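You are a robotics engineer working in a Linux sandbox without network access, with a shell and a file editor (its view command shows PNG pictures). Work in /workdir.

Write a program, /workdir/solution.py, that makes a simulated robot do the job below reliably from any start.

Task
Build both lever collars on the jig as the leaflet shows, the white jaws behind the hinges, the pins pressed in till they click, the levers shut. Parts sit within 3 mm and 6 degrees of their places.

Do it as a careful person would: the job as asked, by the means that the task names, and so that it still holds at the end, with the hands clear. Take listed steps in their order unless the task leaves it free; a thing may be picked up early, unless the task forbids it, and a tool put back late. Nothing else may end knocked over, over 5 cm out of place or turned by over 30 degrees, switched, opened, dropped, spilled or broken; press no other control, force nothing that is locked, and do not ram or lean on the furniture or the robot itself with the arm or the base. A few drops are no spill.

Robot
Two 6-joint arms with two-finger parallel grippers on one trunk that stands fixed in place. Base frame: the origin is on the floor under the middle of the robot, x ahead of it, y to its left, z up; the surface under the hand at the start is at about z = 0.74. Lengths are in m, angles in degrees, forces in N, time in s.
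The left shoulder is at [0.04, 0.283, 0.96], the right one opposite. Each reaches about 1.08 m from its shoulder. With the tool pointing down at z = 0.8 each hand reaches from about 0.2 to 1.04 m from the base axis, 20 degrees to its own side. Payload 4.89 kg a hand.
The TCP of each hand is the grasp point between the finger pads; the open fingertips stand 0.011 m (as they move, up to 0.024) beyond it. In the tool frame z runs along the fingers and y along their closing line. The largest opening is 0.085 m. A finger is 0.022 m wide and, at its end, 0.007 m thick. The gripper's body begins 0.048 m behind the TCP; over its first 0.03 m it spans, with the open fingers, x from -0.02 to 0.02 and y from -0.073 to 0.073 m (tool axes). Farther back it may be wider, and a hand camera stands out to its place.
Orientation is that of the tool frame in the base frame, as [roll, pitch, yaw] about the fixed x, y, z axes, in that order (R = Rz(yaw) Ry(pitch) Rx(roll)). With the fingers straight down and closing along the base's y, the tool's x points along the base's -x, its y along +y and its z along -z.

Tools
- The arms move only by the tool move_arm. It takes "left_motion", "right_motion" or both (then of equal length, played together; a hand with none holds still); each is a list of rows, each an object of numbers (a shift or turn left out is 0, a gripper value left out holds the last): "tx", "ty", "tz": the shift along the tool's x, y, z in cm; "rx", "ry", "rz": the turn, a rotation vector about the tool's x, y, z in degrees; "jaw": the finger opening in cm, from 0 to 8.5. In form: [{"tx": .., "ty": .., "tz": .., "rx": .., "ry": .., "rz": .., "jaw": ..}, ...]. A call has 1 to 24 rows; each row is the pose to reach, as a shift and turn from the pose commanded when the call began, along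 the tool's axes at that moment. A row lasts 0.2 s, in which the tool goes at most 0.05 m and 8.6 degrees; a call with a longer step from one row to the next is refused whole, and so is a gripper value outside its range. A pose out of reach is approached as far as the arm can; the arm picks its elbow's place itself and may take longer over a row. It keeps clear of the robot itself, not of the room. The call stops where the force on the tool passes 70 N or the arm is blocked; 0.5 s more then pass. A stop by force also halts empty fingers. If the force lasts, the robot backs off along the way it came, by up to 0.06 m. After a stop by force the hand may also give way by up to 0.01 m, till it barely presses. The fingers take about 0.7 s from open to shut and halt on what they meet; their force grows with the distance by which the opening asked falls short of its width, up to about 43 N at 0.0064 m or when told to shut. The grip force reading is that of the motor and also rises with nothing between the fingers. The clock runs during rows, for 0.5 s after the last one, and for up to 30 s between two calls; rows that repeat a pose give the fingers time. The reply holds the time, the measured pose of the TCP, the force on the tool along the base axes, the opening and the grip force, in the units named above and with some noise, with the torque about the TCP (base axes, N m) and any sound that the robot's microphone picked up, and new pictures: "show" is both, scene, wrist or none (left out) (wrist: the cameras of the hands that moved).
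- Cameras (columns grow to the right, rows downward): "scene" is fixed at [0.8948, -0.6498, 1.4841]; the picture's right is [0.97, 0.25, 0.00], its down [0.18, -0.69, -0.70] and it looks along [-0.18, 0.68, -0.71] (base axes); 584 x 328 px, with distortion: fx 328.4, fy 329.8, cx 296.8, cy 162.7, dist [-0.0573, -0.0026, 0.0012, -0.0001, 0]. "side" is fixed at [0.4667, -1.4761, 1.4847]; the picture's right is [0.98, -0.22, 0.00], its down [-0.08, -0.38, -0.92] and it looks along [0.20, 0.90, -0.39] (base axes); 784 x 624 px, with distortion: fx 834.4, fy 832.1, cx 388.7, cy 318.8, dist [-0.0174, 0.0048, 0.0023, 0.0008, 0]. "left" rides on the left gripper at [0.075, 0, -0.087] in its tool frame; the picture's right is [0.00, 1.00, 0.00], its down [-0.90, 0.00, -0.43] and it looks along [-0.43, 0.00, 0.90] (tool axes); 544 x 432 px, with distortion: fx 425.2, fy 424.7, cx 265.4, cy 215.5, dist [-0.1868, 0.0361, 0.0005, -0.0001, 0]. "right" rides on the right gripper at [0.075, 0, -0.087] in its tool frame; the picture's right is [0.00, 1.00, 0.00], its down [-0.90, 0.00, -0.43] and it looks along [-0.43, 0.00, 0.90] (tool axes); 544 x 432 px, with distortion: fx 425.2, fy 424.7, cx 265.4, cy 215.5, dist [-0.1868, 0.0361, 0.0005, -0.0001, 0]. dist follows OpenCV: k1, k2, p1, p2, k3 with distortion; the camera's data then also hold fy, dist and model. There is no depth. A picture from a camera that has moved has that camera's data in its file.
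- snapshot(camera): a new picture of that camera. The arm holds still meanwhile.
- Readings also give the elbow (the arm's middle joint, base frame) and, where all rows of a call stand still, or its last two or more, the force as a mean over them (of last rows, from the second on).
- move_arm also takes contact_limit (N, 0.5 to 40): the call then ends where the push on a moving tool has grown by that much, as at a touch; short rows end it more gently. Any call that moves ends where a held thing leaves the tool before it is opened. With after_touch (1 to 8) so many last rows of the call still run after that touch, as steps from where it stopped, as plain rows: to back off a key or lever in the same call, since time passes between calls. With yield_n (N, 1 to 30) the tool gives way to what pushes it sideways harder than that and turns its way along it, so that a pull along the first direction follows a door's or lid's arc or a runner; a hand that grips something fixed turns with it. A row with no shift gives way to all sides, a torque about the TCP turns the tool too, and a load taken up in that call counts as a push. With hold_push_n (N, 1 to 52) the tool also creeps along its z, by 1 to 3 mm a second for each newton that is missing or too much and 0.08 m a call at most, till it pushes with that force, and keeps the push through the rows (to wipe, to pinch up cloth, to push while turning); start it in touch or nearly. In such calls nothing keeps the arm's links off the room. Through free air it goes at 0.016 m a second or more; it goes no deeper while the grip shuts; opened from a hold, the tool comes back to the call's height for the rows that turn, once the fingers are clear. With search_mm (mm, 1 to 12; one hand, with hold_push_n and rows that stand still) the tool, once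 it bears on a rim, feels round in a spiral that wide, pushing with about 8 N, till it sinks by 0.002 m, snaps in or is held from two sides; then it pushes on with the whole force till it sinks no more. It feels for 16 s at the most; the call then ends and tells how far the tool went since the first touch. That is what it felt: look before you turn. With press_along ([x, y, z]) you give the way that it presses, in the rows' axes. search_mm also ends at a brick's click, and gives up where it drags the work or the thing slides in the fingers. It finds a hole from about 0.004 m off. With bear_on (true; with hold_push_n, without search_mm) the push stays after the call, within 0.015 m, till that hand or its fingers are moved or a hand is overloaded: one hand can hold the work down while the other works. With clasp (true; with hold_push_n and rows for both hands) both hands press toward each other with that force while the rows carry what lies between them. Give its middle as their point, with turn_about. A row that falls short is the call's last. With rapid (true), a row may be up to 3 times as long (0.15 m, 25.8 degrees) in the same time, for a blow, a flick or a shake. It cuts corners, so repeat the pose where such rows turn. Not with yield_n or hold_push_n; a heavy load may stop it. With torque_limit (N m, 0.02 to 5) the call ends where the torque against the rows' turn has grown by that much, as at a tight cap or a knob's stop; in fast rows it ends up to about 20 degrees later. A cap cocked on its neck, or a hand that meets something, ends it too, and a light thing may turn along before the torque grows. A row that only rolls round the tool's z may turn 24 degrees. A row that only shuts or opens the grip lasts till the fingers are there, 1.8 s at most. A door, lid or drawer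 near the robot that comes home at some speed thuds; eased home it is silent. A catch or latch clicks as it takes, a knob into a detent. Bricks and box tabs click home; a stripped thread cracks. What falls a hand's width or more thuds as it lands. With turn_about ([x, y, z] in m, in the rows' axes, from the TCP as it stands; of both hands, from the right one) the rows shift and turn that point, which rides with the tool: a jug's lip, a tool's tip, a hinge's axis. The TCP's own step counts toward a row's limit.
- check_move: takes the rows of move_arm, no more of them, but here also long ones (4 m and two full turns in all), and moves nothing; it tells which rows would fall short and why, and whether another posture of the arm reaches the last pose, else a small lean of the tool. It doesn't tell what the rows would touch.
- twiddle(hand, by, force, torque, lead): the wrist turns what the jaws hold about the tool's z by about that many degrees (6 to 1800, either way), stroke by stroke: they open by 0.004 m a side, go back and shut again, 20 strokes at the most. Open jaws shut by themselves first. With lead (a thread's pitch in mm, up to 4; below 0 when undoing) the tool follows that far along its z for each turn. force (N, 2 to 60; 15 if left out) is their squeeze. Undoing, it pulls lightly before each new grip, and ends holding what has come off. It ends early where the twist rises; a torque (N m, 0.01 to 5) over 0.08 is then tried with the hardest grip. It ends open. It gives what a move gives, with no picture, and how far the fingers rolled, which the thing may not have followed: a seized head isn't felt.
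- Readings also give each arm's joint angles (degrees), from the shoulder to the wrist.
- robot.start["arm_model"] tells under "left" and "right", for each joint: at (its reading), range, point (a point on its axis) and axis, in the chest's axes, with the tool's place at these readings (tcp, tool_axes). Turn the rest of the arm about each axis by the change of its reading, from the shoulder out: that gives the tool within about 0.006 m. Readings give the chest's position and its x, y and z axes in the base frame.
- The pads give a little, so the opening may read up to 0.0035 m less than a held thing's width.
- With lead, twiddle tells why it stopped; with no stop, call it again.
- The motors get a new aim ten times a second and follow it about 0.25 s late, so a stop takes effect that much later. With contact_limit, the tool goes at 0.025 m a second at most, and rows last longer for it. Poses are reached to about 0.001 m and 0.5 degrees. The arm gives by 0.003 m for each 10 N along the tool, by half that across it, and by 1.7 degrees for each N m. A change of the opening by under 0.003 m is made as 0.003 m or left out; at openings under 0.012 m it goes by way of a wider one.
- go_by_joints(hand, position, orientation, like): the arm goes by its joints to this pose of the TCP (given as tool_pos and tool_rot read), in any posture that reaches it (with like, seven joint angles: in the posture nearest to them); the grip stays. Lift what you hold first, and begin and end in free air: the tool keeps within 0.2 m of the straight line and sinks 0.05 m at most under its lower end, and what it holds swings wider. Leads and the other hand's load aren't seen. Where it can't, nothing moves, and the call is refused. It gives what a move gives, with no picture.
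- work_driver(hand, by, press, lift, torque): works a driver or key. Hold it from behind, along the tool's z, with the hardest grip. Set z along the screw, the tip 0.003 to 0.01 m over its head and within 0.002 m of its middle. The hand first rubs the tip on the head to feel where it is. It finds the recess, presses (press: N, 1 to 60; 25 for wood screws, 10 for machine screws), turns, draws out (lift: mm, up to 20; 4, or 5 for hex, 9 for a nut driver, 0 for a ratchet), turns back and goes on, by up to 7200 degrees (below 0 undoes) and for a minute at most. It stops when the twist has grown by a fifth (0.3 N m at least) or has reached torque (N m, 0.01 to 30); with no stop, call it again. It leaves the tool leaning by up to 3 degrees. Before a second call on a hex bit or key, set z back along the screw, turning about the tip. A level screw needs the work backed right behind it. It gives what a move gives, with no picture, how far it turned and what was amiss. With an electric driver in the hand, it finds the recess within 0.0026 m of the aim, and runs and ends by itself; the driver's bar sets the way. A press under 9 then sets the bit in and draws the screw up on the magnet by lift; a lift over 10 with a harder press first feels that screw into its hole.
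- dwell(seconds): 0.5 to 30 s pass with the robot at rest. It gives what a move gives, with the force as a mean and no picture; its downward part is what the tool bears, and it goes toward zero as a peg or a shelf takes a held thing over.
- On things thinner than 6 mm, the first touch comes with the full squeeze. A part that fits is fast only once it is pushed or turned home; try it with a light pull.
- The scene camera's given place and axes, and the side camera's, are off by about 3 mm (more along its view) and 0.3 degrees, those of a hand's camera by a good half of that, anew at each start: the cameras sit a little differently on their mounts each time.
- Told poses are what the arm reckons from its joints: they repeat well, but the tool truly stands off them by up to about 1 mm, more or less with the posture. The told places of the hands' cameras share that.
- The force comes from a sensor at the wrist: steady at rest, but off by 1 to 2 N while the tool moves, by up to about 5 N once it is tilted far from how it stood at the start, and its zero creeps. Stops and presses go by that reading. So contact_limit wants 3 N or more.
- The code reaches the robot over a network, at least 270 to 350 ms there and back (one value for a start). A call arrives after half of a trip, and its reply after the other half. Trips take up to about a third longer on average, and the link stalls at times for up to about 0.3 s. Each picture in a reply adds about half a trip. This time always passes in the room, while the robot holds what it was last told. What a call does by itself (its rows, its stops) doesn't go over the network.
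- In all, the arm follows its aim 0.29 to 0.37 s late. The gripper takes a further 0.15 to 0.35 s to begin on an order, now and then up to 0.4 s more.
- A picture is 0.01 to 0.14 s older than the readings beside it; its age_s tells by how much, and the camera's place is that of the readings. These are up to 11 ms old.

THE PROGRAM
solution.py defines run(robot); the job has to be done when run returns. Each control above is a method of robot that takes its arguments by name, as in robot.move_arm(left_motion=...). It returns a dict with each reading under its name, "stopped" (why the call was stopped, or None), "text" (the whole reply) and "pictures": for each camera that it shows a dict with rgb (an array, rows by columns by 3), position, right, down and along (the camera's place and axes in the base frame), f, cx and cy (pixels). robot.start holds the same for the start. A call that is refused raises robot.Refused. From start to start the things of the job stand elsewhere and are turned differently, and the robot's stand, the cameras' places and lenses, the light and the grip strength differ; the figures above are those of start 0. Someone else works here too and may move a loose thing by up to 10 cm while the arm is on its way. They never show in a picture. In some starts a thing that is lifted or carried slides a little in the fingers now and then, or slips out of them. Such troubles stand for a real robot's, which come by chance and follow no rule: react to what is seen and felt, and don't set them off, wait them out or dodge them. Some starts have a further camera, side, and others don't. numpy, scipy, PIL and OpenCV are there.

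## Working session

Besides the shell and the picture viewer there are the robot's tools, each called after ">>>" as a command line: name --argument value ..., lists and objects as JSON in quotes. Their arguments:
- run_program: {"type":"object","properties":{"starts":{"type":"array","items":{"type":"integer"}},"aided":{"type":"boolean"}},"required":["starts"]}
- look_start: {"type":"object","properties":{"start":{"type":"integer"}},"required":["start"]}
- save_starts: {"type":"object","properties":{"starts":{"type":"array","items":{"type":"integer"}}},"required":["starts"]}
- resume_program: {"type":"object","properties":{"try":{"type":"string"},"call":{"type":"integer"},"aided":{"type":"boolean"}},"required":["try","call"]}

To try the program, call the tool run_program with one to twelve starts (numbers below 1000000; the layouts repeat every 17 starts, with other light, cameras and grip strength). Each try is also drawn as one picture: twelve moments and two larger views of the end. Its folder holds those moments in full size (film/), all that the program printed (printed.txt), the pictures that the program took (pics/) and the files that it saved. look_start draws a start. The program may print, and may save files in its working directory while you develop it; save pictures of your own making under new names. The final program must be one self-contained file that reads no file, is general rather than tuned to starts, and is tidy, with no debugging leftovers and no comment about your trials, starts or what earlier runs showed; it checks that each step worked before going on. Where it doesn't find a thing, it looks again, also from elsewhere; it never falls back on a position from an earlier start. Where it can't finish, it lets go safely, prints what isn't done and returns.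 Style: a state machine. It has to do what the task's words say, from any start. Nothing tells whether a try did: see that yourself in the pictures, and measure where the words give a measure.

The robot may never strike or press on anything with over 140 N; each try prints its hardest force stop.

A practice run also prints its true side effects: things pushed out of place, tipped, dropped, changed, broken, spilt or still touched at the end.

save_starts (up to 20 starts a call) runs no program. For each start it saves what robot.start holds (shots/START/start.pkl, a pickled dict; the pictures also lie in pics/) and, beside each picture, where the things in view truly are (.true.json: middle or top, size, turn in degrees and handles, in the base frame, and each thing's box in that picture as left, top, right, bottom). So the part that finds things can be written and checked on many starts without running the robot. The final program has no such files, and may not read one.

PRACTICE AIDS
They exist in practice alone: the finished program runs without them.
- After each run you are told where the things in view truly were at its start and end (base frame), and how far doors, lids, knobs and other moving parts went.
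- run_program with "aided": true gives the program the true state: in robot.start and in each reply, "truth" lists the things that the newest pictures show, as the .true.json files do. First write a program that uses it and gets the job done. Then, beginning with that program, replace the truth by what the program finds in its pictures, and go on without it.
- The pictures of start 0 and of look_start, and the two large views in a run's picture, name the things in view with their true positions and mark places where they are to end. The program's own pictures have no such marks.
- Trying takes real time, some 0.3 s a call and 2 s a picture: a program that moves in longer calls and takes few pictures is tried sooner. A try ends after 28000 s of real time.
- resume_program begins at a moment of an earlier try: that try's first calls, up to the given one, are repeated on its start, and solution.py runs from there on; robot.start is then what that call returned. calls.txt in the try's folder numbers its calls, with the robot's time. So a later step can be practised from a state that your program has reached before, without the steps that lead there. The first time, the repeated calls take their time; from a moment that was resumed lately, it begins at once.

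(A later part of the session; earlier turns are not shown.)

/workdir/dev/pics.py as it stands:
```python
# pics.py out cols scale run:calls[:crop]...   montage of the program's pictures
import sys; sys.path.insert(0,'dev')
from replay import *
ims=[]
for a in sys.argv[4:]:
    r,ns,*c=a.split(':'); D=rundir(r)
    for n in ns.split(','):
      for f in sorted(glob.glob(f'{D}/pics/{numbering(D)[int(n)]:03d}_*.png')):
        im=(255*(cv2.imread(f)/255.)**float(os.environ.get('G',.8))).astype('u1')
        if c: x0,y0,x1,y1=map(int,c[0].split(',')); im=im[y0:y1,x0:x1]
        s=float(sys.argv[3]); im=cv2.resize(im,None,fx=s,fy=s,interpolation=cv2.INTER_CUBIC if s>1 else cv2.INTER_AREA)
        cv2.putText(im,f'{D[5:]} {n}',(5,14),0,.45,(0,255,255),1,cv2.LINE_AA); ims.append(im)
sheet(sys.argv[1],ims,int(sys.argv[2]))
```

```bash
cd /workdir; cat src/f_find.py; cat dev/replay.py dev/hooks.py dev/build.sh dev/sum.sh dev/ed.py
```

```text
# ----------------------------------------------------------------------------
# Finding the parts in the pictures.
# ----------------------------------------------------------------------------

# How far a part may be from a guess: shifts and turns along the base axes.
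FREE, UPRIGHT = (5, 5, 5, 7, 7, 10), (4, 4, 0.3, 0.05, 0.05, 8)


def moved(kind, at, v, axes=None):
    """The pose after a shift v[:3] and a turn v[3:] about the part's middle, along these axes or the base's."""
    frame = pose(apply(at, kind.middle), axes)
    return frame @ nudge(v) @ inv(frame) @ at


class Sighting:
    """A part's shape fitted to the views from a guess.  `belief` tells how well it agrees with them (0 to 1)."""

    def __init__(self, kind, guess, views, others, spread, reaches=(8, 5, 3, 2), axes=None):
        middle = apply(guess, kind.middle)
        near = [t for t in others if t.kind in (BOARD, JIG) or np.linalg.norm(t.middle - middle) < kind.radius + 110]
        self.kind, self.at, self.belief, self.shown = kind, guess, 0.0, 0.0
        self.views = [view for view in views if view.inside(view.project(apply(guess, kind.skin[::5]))).mean() > 0.1]
        if not self.views:
            return
        self.fit = Fit(lambda v: [(view, view.at, [Thing(kind.shape, moved(kind, guess, v, axes))], near + view.hiding)
                                  for view in self.views], spread, reaches)
        self.at = moved(kind, guess, self.fit.v, axes)
        self.edges = self.fit.agree[self.fit.outline].sum() / max(self.fit.outline.sum(), 12)
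        shares, grids = zip(*[pixels_on(Thing(kind.shape, self.at), view, near) for view in self.views])
        likenesses = np.concatenate([view.like(kind.stuff, grid) for view, grid in zip(self.views, grids)])
        self.shown, self.colour = sum(shares), likenesses.sum() / max(len(likenesses), 8)
        self.belief = self.edges * (1 if kind is JIG else self.colour ** 2)


def pixels_on(thing, view, others, count=22):
    """The share of a thing that a view should show, and a grid of pixels that should show it."""
    pixels = view.project(apply(thing.at, thing.shape.corners))
    grid = spread_over(pixels.min(0), pixels.max(0), (count, count))
    grid = grid[thing.cast(view.at[:3, 3], view.rays(grid))[1] == thing.shape.stuffs[0]]
    shown = view.inside(grid) & (cast([thing] + others + view.hiding, view.at[:3, 3], view.rays(grid))[3] == 0)
    return shown.sum() / max(len(grid), 1), grid[shown]


def slot_filled(pad, views, others):
    """Whether the views show that a pad or jaw at this pose hides the ring behind it."""
    bare = []
    for view in views:
        grid = pixels_on(pad, view, others, 40)[1]
        bare.append(view.like(ORANGE, grid[cast(others, view.at[:3, 3], view.rays(grid))[1] == ORANGE]))
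    bare = np.concatenate(bare)
    return len(bare) > 25 and bare.mean() < 0.55


def rested(world, kind, at):
    """The pose at rest on a level top that is close to this pose, if there is one."""
    down = max(kind.downs, key=lambda d: -(at[:3, :3] @ d)[2])
    points = apply(at, kind.skin)
    levels = world.level(points)
    laid = kind.laid(at, down, levels.max())
    distance, angle = np.linalg.norm(apply(laid, kind.middle) - apply(at, kind.middle)), apart(laid, at)[1]
    return laid if distance < 3.5 and angle < 9 and np.mean(levels == levels.max()) > 0.5 else None


def squared(kind, at):
    """A pin's pose with its y level; it looks the same however it is turned about its axis."""
    if kind is not PIN or abs(at[2, 2]) > 0.999:
        return at
    y = unit(cross(at[:3, 2], -Z))
    return pose(at[:3, 3], np.c_[cross(y, at[:3, 2]), y, at[:3, 2]])


def settle(world, kind, guess, views, others):
    """Fits a part in any pose, tries the poses that look alike, and prefers rest on a level top."""
    best = Sighting(kind, guess, views, others, FREE)
    if best.belief > 0.15:
        rivals = [Sighting(kind, best.at @ rival, views, others, FREE, (4, 2)) for rival in kind.rivals]
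        best = max([best] + rivals, key=lambda s: s.belief)
        best.belief -= 0.08
        for laid in (rested(world, kind, squared(kind, at)) for at in (best.at, guess)):
            if laid is not None:
                best = max(best, Sighting(kind, laid, views, others, UPRIGHT, (4, 2.5, 2)), key=lambda s: s.belief)
    best.at = squared(kind, best.at)
    return best


class Clues:
    """The edges in a view that could belong to a kind of part and that the known things don't explain."""

    def __init__(self, view, kind, known, distance):
        self.view, self.power = view, 2 if kind.stuff in (WHITE, STEEL) else 1
        self.scale = view.focal[0] / distance
        covered = view.cover(known + view.hiding, (ORANGE, BLACK, WHITE, FINGER))
        if self.power == 2:
            free = 1 - cv2.dilate(covered | view.wireframe(known), np.ones((5, 5), np.uint8))
            slope = gradient(lightness(view.rgb), 1.0)
            sharp = np.maximum(np.abs(slope) - 1.15 * np.abs(gradient(lightness(view.rgb), 3.0)) - 0.004, 0)
            plain = cv2.dilate(view.likeness(kind.stuff), np.ones((3, 3), np.uint8))
            field = (slope / (np.abs(slope) + 1e-6)) ** 2 * np.tanh(sharp / 0.015) * free * plain
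            self.field = 1.5 * ndimage.gaussian_filter(field, 0.55 * self.scale)
        else:
            blur = max(1.2, kind.radius / 18 * self.scale)
            self.field = -gradient(view.likeness(kind.stuff) * (1 - cv2.dilate(covered, np.ones((5, 5), np.uint8))), blur)
            self.field *= 2.5 * blur
        self.field[[0, -1]] = self.field[:, [0, -1]] = 0

    def any_near(self, point, radius):
        x, y = self.view.project(point)
        box = np.clip(np.array([y, y, x, x]) + np.array([-1, 1, -1, 1]) * radius * self.scale, 0, None).astype(int)
        return np.sum(np.abs(self.field[box[0]:box[1], box[2]:box[3]]) > 0.3) > 30

    def votes(self, thing, middle, shifts):
        """How well the thing's outline meets the edges, for each shift of it."""
        pixels, outward, length = outline(self.view, thing)
        offsets = self.view.project(middle + shifts) - self.view.project(middle)
        x, y = (np.clip(pixels[:, k] + offsets[:, k, None] + 0.5, 0, self.view.size[k] - 1).astype(np.int32) for k in (0, 1))
        return ((self.field[y, x] @ outward.conj() ** self.power).real - 0.15 * len(pixels)) * length / self.scale


def outline(view, thing, size=160, every=6):
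    """Pixels on a thing's outline, the outward direction at each, and the length that each stands for."""
    pixels = view.project(apply(thing.at, thing.shape.corners))
    zoom = (size - 4) / np.ptp(pixels, axis=0).max()
    corner = pixels.min(0) - 2 / zoom
    points = np.round((pixels - corner) * zoom).astype(np.int32)
    mask = np.zeros((size, size), np.uint8)
    for own in np.split(points, np.cumsum([len(s.corners) for s in thing.shape.solids])[:-1]):
        cv2.fillConvexPoly(mask, cv2.convexHull(own), 1)
    loops = [c[:, 0] @ (1, 1j) for c in cv2.findContours(mask, cv2.RETR_LIST, cv2.CHAIN_APPROX_NONE)[0] if len(c) > 20]
    at = np.concatenate([loop[::every] for loop in loops])
    chord = np.concatenate([(np.roll(loop, -every // 2) - np.roll(loop, every // 2))[::every] for loop in loops])
    return np.c_[at.real, at.imag] / zoom + corner, 1j * chord / (np.abs(chord) + 1e-6), np.abs(chord).mean() / zoom


def gradient(image, blur):
    """The slope of a picture as complex numbers."""
    dy, dx = np.gradient(cv2.GaussianBlur(image.astype(np.float32), (0, 0), blur))
    return dx + 1j * dy


def guesses(world, kind, clues, spots, reach, rests):
    """The most promising poses of a part within reach of the spots: at rest on a level top, or tilted from there."""
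    def best_shifted(at, shifts):
        middle = apply(at, kind.middle)
        votes = sum((c.votes(Thing(kind.shape, at), middle, shifts) for c in clues if c.any_near(middle, reach)),
                    np.zeros(len(shifts)))
        return votes.max(), pose(shifts[votes.argmax()]) @ at

    def distinct(found, count):
        chosen = []
        for votes, at in sorted(found, key=lambda f: -f[0]):
            if votes > 0 and len(chosen) < count and all(np.any(np.array(apart(at, other)) > (kind.radius / 2, 25))
                                                         for _, other in chosen):
                chosen.append((votes, at))
        return chosen

    step, found = kind.radius / 14, []
    for rest in rests:
        at_rest = []
        for spot in spots:
            levels = world.level(spot + spread_over((-1, -1, 0), (1, 1, 0), (5, 5, 1)) * (reach + kind.radius / 2))
            shifts = spread_over((-reach, -reach, 0), (reach, reach, np.ptp(levels)),
                                 (int(2 * reach / step) + 1,) * 2 + (int(np.ptp(levels) / 5) + 1,))
            at_rest += [best_shifted(shift(*spot[:2], levels.min()) @ turn(Z, yaw) @ rest, shifts)
                        for yaw in range(0, 360, 10)]
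        found += distinct(at_rest, 12 // len(rests))
    shifts = spread_over((-2 * step,) * 3, (2 * step,) * 3, (7, 7, 5))
    turns = np.c_[np.zeros((6, 3)), np.r_[np.eye(3), -np.eye(3)]]
    climbed = []
    for votes, at in found:
        for angle in (14, 14, 7, 7):
            tilted = [best_shifted(moved(kind, at, v * angle), shifts) for v in turns]
            better = max(tilted, key=lambda f: f[0])
            votes, at = better if better[0] > 1.08 * votes else (votes, at)
        climbed.append((votes, at))
    return [at for _, at in distinct(climbed, 7)]


def plausible(world, relief, kind, at):
    """Whether a part could be at this pose: borne by something, and inside of nothing."""
    points = apply(at, kind.skin)
    return (world.in_work_area(points.mean(0)) and relief.rise(points, 2) > -5 and points[:, 2].min() > world.table - 4
            and all(np.mean(thing.gap(points) < -2.5) < 0.03 for thing in world.things()))


def search(world, kind, views, around, radius):
    """The best sighting of a part of this kind, other than the known ones, within the radius of a point."""
    known, relief, reach = world.things(), Relief(world), 0.5 * kind.radius + 14
    clues = [Clues(view, kind, known, np.linalg.norm(view.at[:3, 3] - around)) for view in views]
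    steps = np.arange(-20, 21) * 2 * reach
    spots = [np.r_[around[:2] + (x, y), world.board.at[2, 3]] for x in steps for y in steps if np.hypot(x, y) < radius + reach]
    spots = [spot for spot in spots if world.in_work_area(spot, reach) and any(c.any_near(spot, 1.5 * reach) for c in clues)]
    best = None
    for rests, enough in ((kind.rests[:kind.likely], 0.3), (kind.rests[kind.likely:], 0.55)):
        for guess in guesses(world, kind, clues, spots, reach, rests):
            sighting = settle(world, kind, guess, views, known)
            if (sighting.shown > 0.7 and sighting.belief > max(enough, best.belief if best else 0)
                    and plausible(world, relief, kind, sighting.at)):
                best = sighting
        if best and best.belief > 0.5:
            break
    return best


def jig_guesses(view):
    """Poses of the jig that blue patches in a view suggest."""
    count, labels, stats, _ = cv2.connectedComponentsWithStats((view.likeness(BLUE) > 0.5).astype(np.uint8))
    for k in np.flatnonzero(stats[1:, cv2.CC_STAT_AREA] > 250) + 1:
        points = view.on_level(np.argwhere(labels == k)[:, ::-1], TABLE + BOARD_THICKNESS + JIG_THICKNESS)
        centre, (width, length), angle = cv2.minAreaRect(points[:, :2].astype(np.float32))
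        if 40 < min(width, length) < 160 and max(width, length) < 290 and 400 < centre[0] < 1050 and abs(centre[1]) < 600:
            yaw = (angle + 90 * (width > length) + 90) % 180 - 90
            yield shift(*centre, points[0, 2]) @ turn(Z, yaw)


def sight_jig(views):
    """The best sighting of the bare jig in these views, if any."""
    sightings = [Sighting(JIG, guess, [view], [], (15, 15, 0.3, 0.05, 0.05, 8), (14, 9, 5, 3))
                 for view in views for guess in jig_guesses(view)]
    return max(sightings, key=lambda s: s.belief * s.shown, default=None)


def calibrate(views, jig, others):
    """How a hand's camera truly sits and where the jig is, from views of the jig between the open fingers."""
    opening = np.mean([view.opening for view in views])
    h, t = opening / 2, fingertip(opening)
    links = [((-11, h + 7, t - 40), (13, h + 20, t - 11)), ((-20, h - 3, t - 60), (20, h + 31, t - 36))]
    pads, links = finger_shape(opening), box_shape(FINGER, mirrored(links))

    def jig_at(v):
        return jig @ nudge(np.r_[v[6:9], 0, 0, v[9]])

    def scenes(v):
        return [scene for view in views for camera in [view.at @ nudge(v[:6])] for scene in (
            (view, camera, [Thing(JIG.shape, jig_at(v))], others + view.hiding),
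            (view, camera, [Thing(pads, view.tool)], [Thing(links, view.tool)]))]

    fit = Fit(scenes, (1.8, 1.8, 3, 0.2, 0.2, 0.2, 5, 5, 2, 2), (12, 8, 5, 3, 2))
    return fit.v[:6], jig_at(fit.v), fit.score
"""replay.py run [upto]: runs the current source on the recorded replies of a run (offline); logs go to v/replay/."""
import sys, os; sys.path.insert(0, 'dev')
from lib import *
class Done(BaseException): pass
def rundir(r):
    return glob.glob(f'runs/{r}')[0] if '_' in r else sorted(glob.glob(f'runs/{int(r):03d}_*'))[0]
def replies(D):
    out = []
    with open(D + '/replies.pk', 'rb') as f:
        while True:
            try: out.append(pickle.load(f))
            except EOFError: return out
import functools
@functools.lru_cache(None)
def numbering(D):
    calls = [n for n, (c, a, r) in enumerate(replies(D)) if r['pictures']]
    files = sorted({int(os.path.basename(f).split('_')[0]) for f in glob.glob(D + '/pics/*.png')})
    return dict(zip(calls, files))
def with_pictures(D, n, r):
    r = dict(r); r['pictures'] = {k: dict(p, rgb=cv2.imread(f'{D}/pics/{numbering(D)[n]:03d}_{k}.png')[..., ::-1].copy()) for k, p in r['pictures'].items()}
    return r
def mounts(D):
    import re
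    l = [l for l in open(D + '/log.txt') if 'mounts' in l][-1]
    return dict(zip(('left', 'right'), (np.array(x.split(), float) for x in re.findall(r'\[([^\]]*)\]', l)[1:])))
@functools.lru_cache(8)
def cached(D): return replies(D)
def view_at(g, run, n):
    D = rundir(run); R = cached(D); r = with_pictures(D, n, R[n][2]); name = list(r['pictures'])[0]
    class Rb: start = {**R[0][2], **r}
    h = g['Hand'](g['Link'](Rb), name); h.mount = mounts(D)[name]
    v = h.view(r['pictures'][name]); v.truth = r.get('truth', []); v.n = n
    return v
class Robot:
    class Refused(Exception): pass
    def __init__(self, D, upto):
        self.D, self.R, self.n, self.upto = D, replies(D), 0, upto
        self.start = with_pictures(D, 0, self.R[0][2])
    def move_arm(self, **a):
        self.n += 1
        if self.n >= len(self.R) or self.n > self.upto: raise Done('end')
        c, b, r = self.R[self.n]
        if set(a) != set(b): raise Done(f'diverged at {self.n}')
        return with_pictures(self.D, self.n, r)
def replay(run, upto=10 ** 6, own=False):
    D = rundir(run); os.makedirs('v/replay', exist_ok=True); os.environ['KEEP'] = '1'
    g = {'_OUT': 'v/replay'}
    for m in ([D + '/solution.py'] if own else SRC + ['dev/hooks.py']): exec(compile(open(m).read(), m, 'exec'), g)
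    try: g['Job'](Robot(D, upto)).run()
    except Done as e: print(e)
    return g
if __name__ == '__main__':
    g = replay(sys.argv[1], int(sys.argv[2]) if len(sys.argv) > 2 else 10 ** 6)

# ---- development hooks (not part of the final program) ----
import pickle as _pickle, time as _time, os as _os
np.set_printoptions(precision=1, suppress=True, linewidth=220)
_OUT = globals().get("_OUT", ".")
_LOG = open(_OUT + "/log.txt", "w"); _TR = open(_OUT + "/trace.txt", "w"); _REC = open(_OUT + "/replies.pk", "wb")
_N = [0]; _JOB = []; _CAP = [2200, 7]
def log(*a):
    print(f"[{_N[0]}]", *a, file=_LOG, flush=True)
note = lambda *a: log("##", *a)
def _record(reply, control, arguments):
    r = dict(reply)
    r["pictures"] = {k: {a: b for a, b in p.items() if a != "rgb"} for k, p in (reply.get("pictures") or {}).items()}
    _pickle.dump((control, arguments, r), _REC); _REC.flush()
_call0, _init0 = Link.call, Link.__init__
def _init(self, robot):
    _init0(self, robot); _record(robot.start, "start", {})
Link.__init__ = _init
def _call(self, control, **arguments):
    reply = _call0(self, control, **arguments)
    _N[0] += 1
    _record(reply, control, arguments)
    R = self.readings
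    extra = [l for l in reply["text"].split("\n") if not l.startswith(("left", "right", "chest", "time", "stopped in"))]
    s = ""
    for h in ("left", "right"):
        if h + "_motion" in arguments or (control == "dwell"):
            s += f" {h[0]}{len(arguments.get(h + '_motion', ()))} p{np.array(R[h + '_tool_pos']) * 1000} r{R[h + '_tool_rot']} F{R[h + '_ft_force']} w{R[h + '_grip_width'] * 1000:.1f}"
    print(f"[{_N[0]}] t{R['time']}{s}", {k: v for k, v in arguments.items() if not k.endswith("_motion") and k != "press_along"} or "", "STOP " + reply["stopped"][:80] if reply["stopped"] else "", extra or "", file=_TR, flush=True)
    return reply
Link.call = _call
_NAMES = dict(ring="collar ring", lever="cam lever", pad="rubber pad", jaw="clamp jaw", pin="hinge pin", jig="collar jig", board="collar board")
def _truth(kind, at):
    T = [t for t in _JOB[0].link.readings.get("truth", []) if t["name"] == _NAMES[kind.name] and "size" in t]
    if not T: return ""
    m = apply(at, kind.middle)
    t = min(T, key=lambda t: np.linalg.norm(np.array(t["centre"]) * 1000 - m))
    return f"T:{m - np.array(t['centre']) * 1000} yaw {wrap(heading(at[:3, 0]) - t['yaw']):.1f} tilt {angle_between(at[:3, 2], Z):.0f}/{t['tilt']}"
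def _pose(at):
    return f"{at[:3, 3]} y{heading(at[:3, 0]):.1f} t{angle_between(at[:3, 2], Z):.1f}"
_jobinit = Job.__init__
def _ji(self, robot):
    _JOB[:] = [self]; _jobinit(self, robot)
Job.__init__ = _ji
def _wrap_state(name):
    f = getattr(Job, name)
    def g(self):
        t0 = _time.process_time()
        log(f"> {name} t{self.link.readings['time']:.0f}")
        if self.link.readings['time'] > _CAP[0] or self.troubles > _CAP[1]: raise SystemError("dev cap")
        r = f(self)
        if name == "plan":
            L = self.leg
            T = L.part.at @ L.spin @ L.tool
            log(f"  leg {L.hand.name} cost {L.cost:.1f} grip {L.kind.grips.index(L.grip)} part {_pose(L.part.at)} lean {angle_between(T[:3, 2], -Z):.0f} roll {float(Posture(L.hand, T).roll):.0f} via {None if L.via is None else _pose(L.via)} cpu {_time.process_time() - t0:.1f}")
        if name == "survey":
            log("  mounts", *(np.array2string(h.mount, precision=3) for h in self.hands))
            for p in [self.world.jig, self.world.board] + self.world.parts: log("  ", p.kind.name, p.known, _pose(p.at))
        return r
    g.__name__ = name
    setattr(Job, name, g)
for _n in "find_jig survey locate plan approach pick set_down insert slide_in align check check_again press square shut inspect recover finish".split():
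    _wrap_state(_n)
_SIGHTS = []
_sight0 = Job.sight
def _sight(self, part, views, spread, guess=None, **o):
    s = _sight0(self, part, views, spread, guess, **o)
    s.n, s.before = _N[0], part.at
    if _os.environ.get("KEEP"): _SIGHTS.append(s)
    if s.views:
        log(f"    sight {part.kind.name}{'*' if part is self.held else ''} b{s.belief:.2f} e{s.edges:.2f} c{s.colour:.2f} n{s.fit.count} d{np.r_[s.at[:3, 3] - part.at[:3, 3], wrap(heading(s.at[:3, 0]) - heading(part.at[:3, 0]))]} {_truth(part.kind, s.at)}")
    else: log("    sight", part.kind.name, "out of view")
    return s
Job.sight = _sight
_measure0 = Job.measure
def _measure(self, step, views):
    r = _measure0(self, step, views)
    log(f"  measure {step.name}: {r} err {step.error(step.part.at)}")
    return r
Job.measure = _measure
_search0 = search
def search(world, kind, views, around, radius):
    t0 = _time.process_time(); s = _search0(world, kind, views, around, radius)
    log(f"  search {kind.name} at {around} cpu {_time.process_time() - t0:.1f}", s and f"b{s.belief:.2f} {_pose(s.at)} {_truth(kind, s.at)}")
    if s and _os.environ.get("KEEP"): s.n = _N[0]; _SIGHTS.append(s)
    return s
_feel0 = Job.feel
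def _feel(self, *a, **k):
    r = _feel0(self, *a, **k)
    if self.held and self.step: log(f"    feel {r} err {self.step.error(self.held.at)} F{self.hand.force}")
    elif r: log(f"    feel touched, short by {self.hand.tool[:3, 3] - a[-1][:3, 3]} F{self.hand.force}")
    return r
Job.feel = _feel
_cal0 = calibrate
def calibrate(*a):
    r = _cal0(*a); log("  calibrate", r[0], _pose(r[1]), round(r[2], 2), _truth(JIG, r[1])); return r
#!/bin/sh
# dev/build.sh        -> solution.py with dev logging;  dev/build.sh final -> clean solution.py
cd /workdir
if [ "$1" = final ]; then cat src/[a-z]_*.py > solution.py; else cat src/[a-z]_*.py dev/hooks.py "$@" dev/tail.py > solution.py; fi
python -m py_compile solution.py && wc -l solution.py
#!/bin/sh
# summary of troubles in the logs of a run
for d in /workdir/runs/$1*; do echo "== $(basename $d) $(tail -1 $d/log.txt | cut -c1-40)"; grep -E "trouble|amiss|can't|> check_again|> set_down|CRASH|Error" $d/log.txt | cut -c1-110 | head -${2:-12}; done
class Ed:
    def __init__(s,p): s.p='/workdir/'+(p if '/' in p else __import__('glob').glob(f'/workdir/src/{p}_*.py')[0][9:]); s.s=open(s.p).read()
    def rep(s,a,b):
        assert s.s.count(a)==1,(s.s.count(a),a); s.s=s.s.replace(a,b); return s
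    def between(s,a,b,new):
        assert s.s.count(a)==1,(s.s.count(a),a); i=s.s.index(a); j=s.s.index(b,i); s.s=s.s[:i]+new+s.s[j:]; return s
    def __enter__(s): return s
    def __exit__(s,t,*a):
        if t is None: open(s.p,'w').write(s.s)
```

```bash
cd /workdir; ls runs; for s in 41 48 50; do echo == $s; grep -nE "trouble|leg |step:" runs/015_start$s/log.txt | tail -14 | cut -c1-190; done
```

```text
002_start2
003_start2
004_start9
005_start9
006_start9
007_start0
007_start5
007_start7
007_start9
008_start0
008_start3
009_start3
011_start7
012_start18
012_start21
012_start27
012_start28
012_start30
012_start31
012_start33
013_start2
014_start19
014_start20
014_start25
015_start34
015_start35
015_start38
015_start41
015_start44
015_start47
015_start48
015_start50
== 41
280:[331] ## trouble: no way to take the lever
284:[338] ## step: lever of ring 2
286:[338] ## trouble: no way to take the lever
290:[345] ## step: lever of ring 2
292:[345] ## trouble: no way to take the lever
296:[353] ## step: lever of ring 2
298:[353] ## trouble: no way to take the lever
302:[360] ## step: lever of ring 2
304:[360] ## trouble: no way to take the lever
308:[367] ## step: lever of ring 2
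310:[367] ## trouble: no way to take the lever
314:[374] ## step: lever of ring 2
316:[374] ## trouble: no way to take the lever
328:    if self.link.readings['time'] > _CAP[0] or self.troubles > _CAP[1]: raise SystemError("dev cap")
== 48
289:[330] ## trouble: no way to take the lever
293:[345] ## step: lever of ring 2
295:[345] ## trouble: no way to take the lever
299:[352] ## step: lever of ring 2
301:[352] ## trouble: no way to take the lever
305:[359] ## step: lever of ring 2
307:[359] ## trouble: no way to take the lever
311:[366] ## step: lever of ring 2
313:[366] ## trouble: no way to take the lever
317:[373] ## step: lever of ring 2
319:[373] ## trouble: no way to take the lever
323:[380] ## step: lever of ring 2
325:[380] ## trouble: no way to take the lever
337:    if self.link.readings['time'] > _CAP[0] or self.troubles > _CAP[1]: raise SystemError("dev cap")
== 50
338:[381] ## trouble: no way to take the pin
342:[389] ## step: pin of ring 2
344:[389] ## trouble: no way to take the pin
348:[397] ## step: pin of ring 2
350:[397] ## trouble: no way to take the pin
354:[405] ## step: pin of ring 2
356:[405] ## trouble: no way to take the pin
360:[413] ## step: pin of ring 2
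362:[413] ## trouble: no way to take the pin
366:[421] ## step: pin of ring 2
368:[421] ## trouble: no way to take the pin
372:[429] ## step: pin of ring 2
374:[429] ## trouble: no way to take the pin
386:    if self.link.readings['time'] > _CAP[0] or self.troubles > _CAP[1]: raise SystemError("dev cap")
```

```bash
cd /workdir; cat src/c_vision.py; cat dev/lib.py
```

```text
# ----------------------------------------------------------------------------
# Vision: the known shapes are fitted to the edges in the pictures.
# ----------------------------------------------------------------------------

class View:
    """One picture with its camera."""

    def __init__(self, picture):
        axes = np.array([picture["right"], picture["down"], picture["along"]], float).T
        self.at = pose(1000 * np.array(picture["position"], float), Rotation.from_matrix(axes).as_matrix())
        self.focal = np.array([picture["f"], picture.get("fy", picture["f"])], float)
        self.centre = np.array([picture["cx"], picture["cy"]], float)
        self.dist = np.array(picture.get("dist", np.zeros(5)), float)
        self.rgb = np.asarray(picture["rgb"], np.float32)
        self.size = np.array(self.rgb.shape[1::-1])
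        self.tool, self.opening, self.hiding, self._tints = None, None, [], {}
        colours = self.rgb[::4, ::4].reshape(-1, 3)
        light = colours.mean(1)
        grey = ((np.ptp(colours, axis=1) < 0.25 * light) & (light > np.percentile(light, 30))
                & (2 * colours[:, 1] - colours[:, 0] - colours[:, 2] < 0.1 * light))
        white = np.median(colours[grey], 0) if grey.mean() > 0.02 else np.full(3, 160.0)
        self.balanced = cv2.GaussianBlur(self.rgb, (0, 0), 0.8) / white * (white.mean() / np.clip(white.mean(), 120, 200))

    def _bend(self, p):
        k1, k2, p1, p2, k3 = self.dist
        x, y = p[..., 0], p[..., 1]
        r2 = np.minimum(x * x + y * y, 1.5)
        grow = 1 + r2 * (k1 + r2 * (k2 + r2 * k3))
        return np.stack([x * grow + 2 * p1 * x * y + p2 * (r2 + 2 * x * x),
                         y * grow + 2 * p2 * x * y + p1 * (r2 + 2 * y * y)], -1)

    def project(self, points, at=None):
        local = apply(inv(self.at if at is None else at), points)
        return self._bend(local[..., :2] / np.maximum(local[..., 2:], 1.0)) * self.focal + self.centre

    def rays(self, pixels, at=None):
        bent = (np.asarray(pixels, float) - self.centre) / self.focal
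        p = bent.copy()
        for _ in range(10):
            p += bent - self._bend(p)
        return unit(np.concatenate([p, np.ones_like(p[..., :1])], -1)) @ (self.at if at is None else at)[:3, :3].T

    def on_level(self, pixels, z):
        """Where the pixels' rays meet the level z."""
        rays = self.rays(pixels)
        return self.at[:3, 3] + rays * ((z - self.at[2, 3]) / np.minimum(rays[..., 2:], -1e-3))

    def inside(self, pixels, margin=2):
        return np.all((pixels >= margin) & (pixels <= self.size - 1 - margin), -1)

    def tint(self, stuff):
        """A picture that is high where the colour is that of the stuff and low on its surroundings."""
        if stuff not in self._tints:
            self._tints[stuff] = TINTS[stuff](cv2.GaussianBlur(self.rgb, (0, 0), 0.7)).astype(np.float32)
        return self._tints[stuff]

    def likeness(self, stuff):
        """A picture that is 1 where the colour could be that of the stuff and 0 where it can't."""
        red, green, blue = np.moveaxis(self.balanced, -1, 0)
        light, most = self.balanced.mean(-1), self.balanced.max(-1) + 0.1
        if stuff == ORANGE:
            return ramp((red - green) / most, 0.23, 0.33)
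        if stuff == BLUE:
            return ramp((blue - red) / most, 0.2, 0.3) * ramp((blue - green) / most, 0.08, 0.16)
        tinge = np.abs(red - blue) / (most + 0.15 * (stuff == BLACK))
        plain = ramp(tinge, 0.3, 0.2) * ramp((green - (red + blue) / 2) / most, 0.09, 0.05)
        if stuff == BLACK:
            return plain * ramp(light, 0.5, 0.33)
        return plain * ramp(light, *((0.3, 0.45) if stuff == WHITE else (0.1, 0.2)))

    def like(self, stuff, pixels):
        """How like the stuff these pixels look."""
        x, y = np.round(pixels).astype(int).T
        return self.likeness(stuff)[y, x]

    def cover(self, things, stuffs=None):
        """A picture that is 1 where these things' solids of these stuffs lie."""
        mask = np.zeros(self.rgb.shape[:2], np.uint8)
        for thing in things:
            for solid in thing.shape.solids:
                if stuffs is None or solid.stuff in stuffs:
                    points = apply(thing.at, np.r_[solid.corners, solid.corners[solid.edges].mean(1)])
                    if ((points - self.at[:3, 3]) @ self.at[:3, 2]).min() > 5:
                        hull = cv2.convexHull(np.round(self.project(points) * 4).astype(np.int32))
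                        cv2.fillConvexPoly(mask, hull, 1, shift=2)
        return mask

    def wireframe(self, things):
        """A picture that is 1 on all edges of these things."""
        mask = np.zeros(self.rgb.shape[:2], np.uint8)
        for thing in things:
            lines = apply(thing.at, np.linspace(thing.shape.ends[:, 0], thing.shape.ends[:, 1], 12, axis=1))
            cv2.polylines(mask, list(np.round(self.project(lines)).astype(np.int32)), False, 1)
        return mask


def ramp(value, zero, one):
    return np.clip((value - zero) / (one - zero), 0, 1).astype(np.float32)


def sample(image, pixels):
    flat = np.asarray(pixels, np.float32).reshape(-1, pixels.shape[-2], 2)
    values = cv2.remap(image, flat[..., 0], flat[..., 1], cv2.INTER_CUBIC, borderMode=cv2.BORDER_REPLICATE)
    return values.reshape(pixels.shape[:-1] + image.shape[2:])


def lightness(rgb):
    return np.log(rgb.mean(-1) + 12)


TINTS = {
    ORANGE: lambda c: 2.0 * (c[..., 0] - np.maximum(c[..., 1], c[..., 2])) / (c[..., 0] + 15),
    BLUE: lambda c: 2.0 * (c[..., 2] - c[..., 0]) / (c[..., 2] + 15),
    WOOD: lambda c: 2.0 * (c[..., 0] - c[..., 2]) / (c[..., 0] + 15),
    BLACK: lambda c: -lightness(c),
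    FINGER: lambda c: -lightness(c),
}


class Edges:
    """Points on those edges of one thing that a view should show."""

    def __init__(self, view, camera, thing, others, spacing=4.0):
        shape, eye = thing.shape, camera[:3, 3]
        facing = np.einsum("efk,ek->ef", shape.faces, apply(inv(thing.at), eye) - shape.ends.mean(1)) > 0
        shown = np.flatnonzero(np.where(shape.smooth, facing[:, 0] != facing[:, 1], facing.any(1)))
        tips = view.project(apply(thing.at, shape.ends[shown]), camera)
        share = np.minimum(np.linalg.norm(tips[:, 1] - tips[:, 0], axis=1) / spacing, 80)
        count = np.diff(np.floor(np.r_[0, np.cumsum(share)] + 0.5)).astype(int)
        self.edge = np.repeat(shown, count)
        self.part = (np.arange(count.sum()) - np.repeat(np.cumsum(count) - count, count) + 0.5) / np.repeat(count, count)
        points = self.points(thing)
        pixels = view.project(points, camera)
        along = unit(shape.ends[self.edge, 1] - shape.ends[self.edge, 0]) @ thing.at[:3, :3].T
        along = unit(view.project(points + 0.1 * along, camera) - pixels)
        across = along[:, ::-1] * (1, -1)
        distance = np.linalg.norm(points - eye, axis=1)
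        rays = np.r_[unit(points - eye), view.rays(pixels - 0.7 * across, camera), view.rays(pixels + 0.7 * across, camera)]
        depth, stuff, normal, which = (a.reshape((3, len(points)) + a.shape[1:])
                                       for a in cast([thing] + list(others), eye, rays))
        with np.errstate(invalid="ignore"):
            step = ~(np.abs(depth[1] - depth[2]) < 2.5 + distance / 100)
        crease = (np.sum(normal[1] * normal[2], 1) < 0.9) | (stuff[1] != stuff[2])
        flip = np.where(which[1] == which[2], depth[2] < depth[1], which[2] == 0)
        across[flip] *= -1
        own, beyond = np.where(flip, stuff[2], stuff[1]), np.where(flip, stuff[1], stuff[2])
        outline = (which[1] == 0) != (which[2] == 0)
        veiled = ((which[1:] > 0) & (depth[1:] < distance - 1)).any(0)
        keep = (view.inside(pixels, 4) & ((points - eye) @ camera[:3, 2] > 20) & (depth[0] > distance - 0.15) & ~veiled
                & (which[1:] == 0).any(0) & (step | crease | outline | shape.drawn[self.edge])
                & ~((own == beyond) & np.isin(own, FEATURELESS) & ~shape.drawn[self.edge]))
        self.edge, self.part, self.pixels, self.across = self.edge[keep], self.part[keep], pixels[keep], across[keep]
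        self.own, self.beyond, self.outline = own[keep], beyond[keep], outline[keep]

    def points(self, thing):
        a, b = thing.shape.ends[self.edge, 0], thing.shape.ends[self.edge, 1]
        return apply(thing.at, a + (b - a) * self.part[:, None])

    def measure(self, view, reach):
        """Looks across each point for the edge in the picture: sets `found` (pixels) and `trust` (0 to 1)."""
        self.found, self.trust = self.pixels.copy(), np.zeros(len(self.pixels))
        if not len(self.pixels):
            return
        steps = np.arange(-reach - 1.5, reach + 1.6, 0.5)
        lines = self.pixels[:, None] + steps[:, None] * self.across[:, None]
        along = self.across[:, None, ::-1] * (1, -1)
        colour = sum(sample(view.rgb, lines + k * along) for k in (-1.2, 0, 1.2)) / 3
        slope = ndimage.gaussian_filter1d(colour, 1.3, axis=1, order=1, mode="nearest") * 2
        strength = np.sqrt(np.mean(slope ** 2, -1))
        merit = strength / (colour.mean(-1) + 30) * 8
        right_way = np.zeros_like(merit)
        for stuff in TINTS:
            for sign, here, there in ((-1, self.own, self.beyond), (1, self.beyond, self.own)):
                rows = (here == stuff) & (there != stuff)
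                if rows.any():
                    tint = sum(sample(view.tint(stuff), lines[rows] + k * along[rows]) for k in (-1.2, 1.2)) / 2
                    change = sign * ndimage.gaussian_filter1d(tint, 2.0, axis=1, order=1, mode="nearest") * 2
                    right_way[rows] = np.maximum(right_way[rows], np.clip(change / 0.05, 0.02, 1.0))
        merit *= np.where(right_way > 0, right_way, 1.0)
        peak = np.zeros_like(strength, bool)
        peak[:, 3:-3] = (strength[:, 3:-3] >= strength[:, 2:-4]) & (strength[:, 3:-3] > strength[:, 4:-2])
        score = peak * np.tanh(merit / 1.5) * np.exp(-0.5 * (steps / (0.8 * reach)) ** 2)
        rows, best = np.arange(len(score)), np.clip(score.argmax(1), 1, len(steps) - 2)
        before, top, after = (strength[rows, best + k] for k in (-1, 0, 1))
        offset = steps[best] + 0.25 * np.clip((before - after) / np.minimum(before - 2 * top + after, -1e-6), -1, 1)
        self.found = self.pixels + offset[:, None] * self.across
        self.trust = peak[rows, best] * np.clip((merit[rows, best] - 0.08) / 0.35, 0, 1) * np.clip(top / 2.5 - 0.3, 0, 1)


class Fit:
    """Finds the numbers v for which scenes(v) best explains the edges in the pictures.

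    scenes(v) lists (view, camera pose, things to fit, other things that may hide them).
    `spread` is how far each number is expected to lie from 0.
    """

    def __init__(self, scenes, spread, reaches=(6, 4, 2.5, 2), start=None, spacing=4.0):
        spread = np.asarray(spread, float)
        self.v = np.zeros(len(spread)) if start is None else np.array(start, float)
        self.scenes, self.doubt = scenes, spread
        for reach in reaches:
            self.edges = []
            for k, (view, camera, things, others) in enumerate(scenes(self.v)):
                for n, thing in enumerate(things):
                    edges = Edges(view, camera, thing, things[:n] + things[n + 1:] + list(others), spacing)
                    edges.measure(view, reach)
                    self.edges.append((k, n, edges))
            self.trust = np.concatenate([e.trust for _, _, e in self.edges])
            self.outline = np.concatenate([e.outline for _, _, e in self.edges])
            self.misses = self._misses(self.v)
            slopes = np.array([(self._misses(self.v + d) - self.misses) / 0.01 for d in 0.01 * np.eye(len(spread))]).T
            move = np.zeros(len(spread))
            for width in np.geomspace(reach, max(0.2 * reach, 0.5), 8):
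                left = self.misses + slopes @ move
                weight = self.trust / (1 + (left / width) ** 2) ** 2 / 0.6 ** 2
                self.information = slopes.T @ (slopes * weight[:, None]) + np.diag(spread ** -2.0)
                move -= np.linalg.solve(self.information, slopes.T @ (weight * left) + (self.v + move) / spread ** 2)
            self.v = self.v + move
            self.misses = self._misses(self.v)
        self.doubt = np.sqrt(np.diag(np.linalg.inv(self.information)))
        self.agree = self.trust * np.exp(-0.5 * (self.misses / 0.8) ** 2)
        self.count = len(self.agree)
        self.score = float(self.agree.sum() / max(self.count, 15))

    def _misses(self, v):
        scenes = self.scenes(v)
        return np.concatenate([np.sum((scenes[k][0].project(e.points(scenes[k][2][n]), scenes[k][1]) - e.found) * e.across, 1)
                               for k, n, e in self.edges])

import pickle, glob, sys, json, time
import cv2, numpy as np
def load(*mods):
    g = {}
    for m in mods:
        exec(compile(open(m).read(), m, 'exec'), g)
    return g
def draw(fit, k, sc=2, crop=True, gamma=0.7, pad=25):
    view = fit.scenes(fit.v)[k][0]
    im = cv2.resize((255 * (view.rgb[..., ::-1] / 255) ** gamma).astype('u1'), None, fx=sc, fy=sc, interpolation=cv2.INTER_CUBIC)
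    i = 0; allp = []
    S = fit.scenes(fit.v)
    for kk, n, e in fit.edges:
        a = fit.agree[i:i + len(e.pixels)]; i += len(e.pixels)
        if kk != k or not len(a): continue
        uv = view.project(e.points(S[k][2][n]), S[k][1]); allp.append(uv)
        for p, q, t in zip(uv, a, e.trust):
            c = (0, 255, 0) if q > 0.4 else (0, 0, 255) if t > 0.4 else (255, 128, 0)
            cv2.circle(im, tuple(np.round(((p + .5) * sc - .5) * 16).astype(int)), 14, c, -1, cv2.LINE_AA, 4)
    if crop and allp:
        p = np.concatenate(allp); a = np.maximum(p.min(0) - pad, 0).astype(int) * sc; b = (p.max(0) + pad).astype(int) * sc
        im = im[a[1]:b[1], a[0]:b[0]]
    return im
def sheet(out, ims, cols):
    h = max(i.shape[0] for i in ims); w = max(i.shape[1] for i in ims)
    ims = [cv2.copyMakeBorder(i, 0, h - i.shape[0], 0, w - i.shape[1], 0) for i in ims]
    while len(ims) % cols: ims.append(ims[0] * 0)
    cv2.imwrite(out, np.vstack([np.hstack(ims[i:i + cols]) for i in range(0, len(ims), cols)]))
SRC = sorted(glob.glob('src/[a-z]_*.py'))
def tags(run):
    out = []
    for l in open(f'{run}/log.txt'):
        w = l.split()
        if len(w) > 2 and w[0].startswith('['):
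            out.append((int(w[0][1:-1]), w[1], w[2], w[3:]))
    return out
def getview(g, run, n, name=None, mount=None):
    pics, R = pickle.load(open(f'{run}/c{n:03d}.pk', 'rb'))
    name = name or list(pics)[0]
    class Rb: start = R
    h = g['Hand'](g['Link'](Rb), name)
    if mount is not None: h.mount = mount
    v = h.view(pics[name]); v.truth = R.get('truth', []); v.n = n
    return v
RUNS = ['runs/011_start7'] + sorted(glob.glob('runs/012_*'))
def alltruth(run):
    out = {}
    for f in sorted(glob.glob(f'{run}/c*.pk')):
        for t in pickle.load(open(f, 'rb'))[1].get('truth', []):
            if 'size' in t: out[(t['name'], tuple(np.round(t['centre'], 2)))] = t
    return list(out.values())
def jigxy(run):
    return np.array([t for t in alltruth(run) if t['name'] == 'collar jig'][0]['centre'][:2]) * 1000
```

```bash
cd /workdir; for s in 41 48 50; do echo == $s; grep -E "search (lever|pin)" runs/015_start$s/log.txt | tail -2 | cut -c1-200;  grep -E "^\[[0-9]+\]    (jig|board)" runs/015_start$s/log.txt; done; python dev/pics.py v/m.png 3 1.0 015_start41:366 015_start48:372 015_start50:420 2>&1 | tail -3; grep -n "wrist" runs/015_start41/trace.txt | tail -4 | cut -c1-100;  grep -n "wrist" runs/015_start48/trace.txt | tail -4 | cut -c1-100;  grep -n "wrist" runs/015_start50/trace.txt | tail -4 | cut -c1-100
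```

```text
== 41
[367]   search lever at [878.6 373.9 751. ] cpu 2.5 b0.59 [883.  344.1 758.8] y-63.2 t94.4 T:[-0.2 -0.   0.9] yaw -0.2 tilt 94/94
[374]   search lever at [878.8 374.  750.9] cpu 2.3 b0.51 [882.7 343.9 758.8] y-62.1 t93.3 T:[-0.4 -0.1  1.2] yaw 0.9 tilt 93/94
[30]    jig True [776.9 -19.9 767. ] y-0.1 t0.0
[30]    board True [815.  -19.9 752.3] y0.1 t0.1
== 48
[373]   search lever at [924.  264.3 745. ] cpu 3.0 b0.54 [895.2 252.2 746.6] y178.7 t90.0 T:[ 0.1 -0.1 -0.9] yaw -0.3 tilt 90/90
[380]   search lever at [924.1 263.9 745.1] cpu 3.2 b0.65 [895.2 252.7 746.8] y178.5 t90.0 T:[ 0.1  0.4 -0.6] yaw -0.5 tilt 90/90
[37]    jig True [ 827.  -119.9  765.4] y-0.0 t0.1
[37]    board True [ 865.5 -120.5  751.6] y0.1 t0.2
== 50
[421]   search pin at [ 767.8 -207.5  756.8] cpu 1.0 b0.62 [ 748.9 -196.3  754.6] y-30.3 t84.3 T:[-0.3 -0.3 -0.2] yaw -117.3 tilt 84/84
[429]   search pin at [ 767.7 -207.3  756.8] cpu 1.3 b0.64 [ 748.7 -196.1  755. ] y-30.3 t84.3 T:[-0.4 -0.1  0.2] yaw -117.3 tilt 84/84
[32]    jig True [677.1 -20.1 766.8] y-0.0 t0.1
[32]    board True [715.4 -20.6 752.2] y0.0 t0.1
    for f in sorted(glob.glob(f'{D}/pics/{numbering(D)[int(n)]:03d}_*.png')):
                                          ~~~~~~~~~~~~^^^^^^^^
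KeyError: 366
367:[367] t961.4 l1 p[889.  381.6 839.7] r[-179.8, 15.0, 60.1] F[-1.6, 0.4, 0.2] w85.2 {'show': 'wri
370:[370] t971.9 l1 p[876.9 362.4 840.2] r[180.0, 0.1, 60.0] F[-0.2, 0.9, -0.3] w85.2 {'show': 'wris
372:[372] t978.9 l1 p[865.7 364.  839.3] r[-180.0, 15.4, -160.0] F[-0.1, 0.4, -0.9] w85.2 {'show': '
374:[374] t984.5 l1 p[883.4 353.7 838.9] r[-179.9, 14.9, -80.0] F[-0.4, 0.4, -0.1] w85.2 {'show': 'w
373:[373] t882.9 l1 p[899.5 230.1 827.2] r[-179.9, 30.3, -119.8] F[0.3, 0.3, 0.8] w84.8 {'show': 'wr
376:[376] t891.8 l1 p[910.7 249.7 836.2] r[179.8, 14.8, -120.0] F[-0.1, -0.6, 0.4] w84.8 {'show': 'w
378:[378] t898.4 l1 p[910.8 277.1 835.6] r[179.9, 14.8, 119.8] F[-0.3, -1.0, -0.6] w84.8 {'show': 'w
380:[380] t903.5 l1 p[913.3 258.5 836.5] r[-180.0, 0.3, 40.2] F[-0.3, -0.3, -0.8] w84.8 {'show': 'wr
421:[421] t1018.7 r1 p[ 757.2 -199.2  831.1] r[-180.0, -0.1, -40.1] F[0.1, 0.8, 1.0] w85.2 {'show': 
424:[424] t1025.2 r1 p[ 757.1 -198.3  830.9] r[-180.0, -0.1, -40.1] F[0.2, 1.0, 1.3] w85.2 {'show': 
427:[427] t1033.9 r1 p[ 762.  -202.8  831.9] r[-180.0, 15.0, 140.1] F[-0.6, 1.1, 1.0] w85.2 {'show':
429:[429] t1039.5 r1 p[ 779.9 -184.6  828. ] r[180.0, 29.8, 60.2] F[0.6, 0.8, 1.7] w85.2 {'show': 'w
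```

```bash
cd /workdir; python dev/pics.py v/m.png 3 1.0 015_start41:370,372,374 015_start48:376,378,380 015_start50:424,427,429
```

```text
(no output)
```

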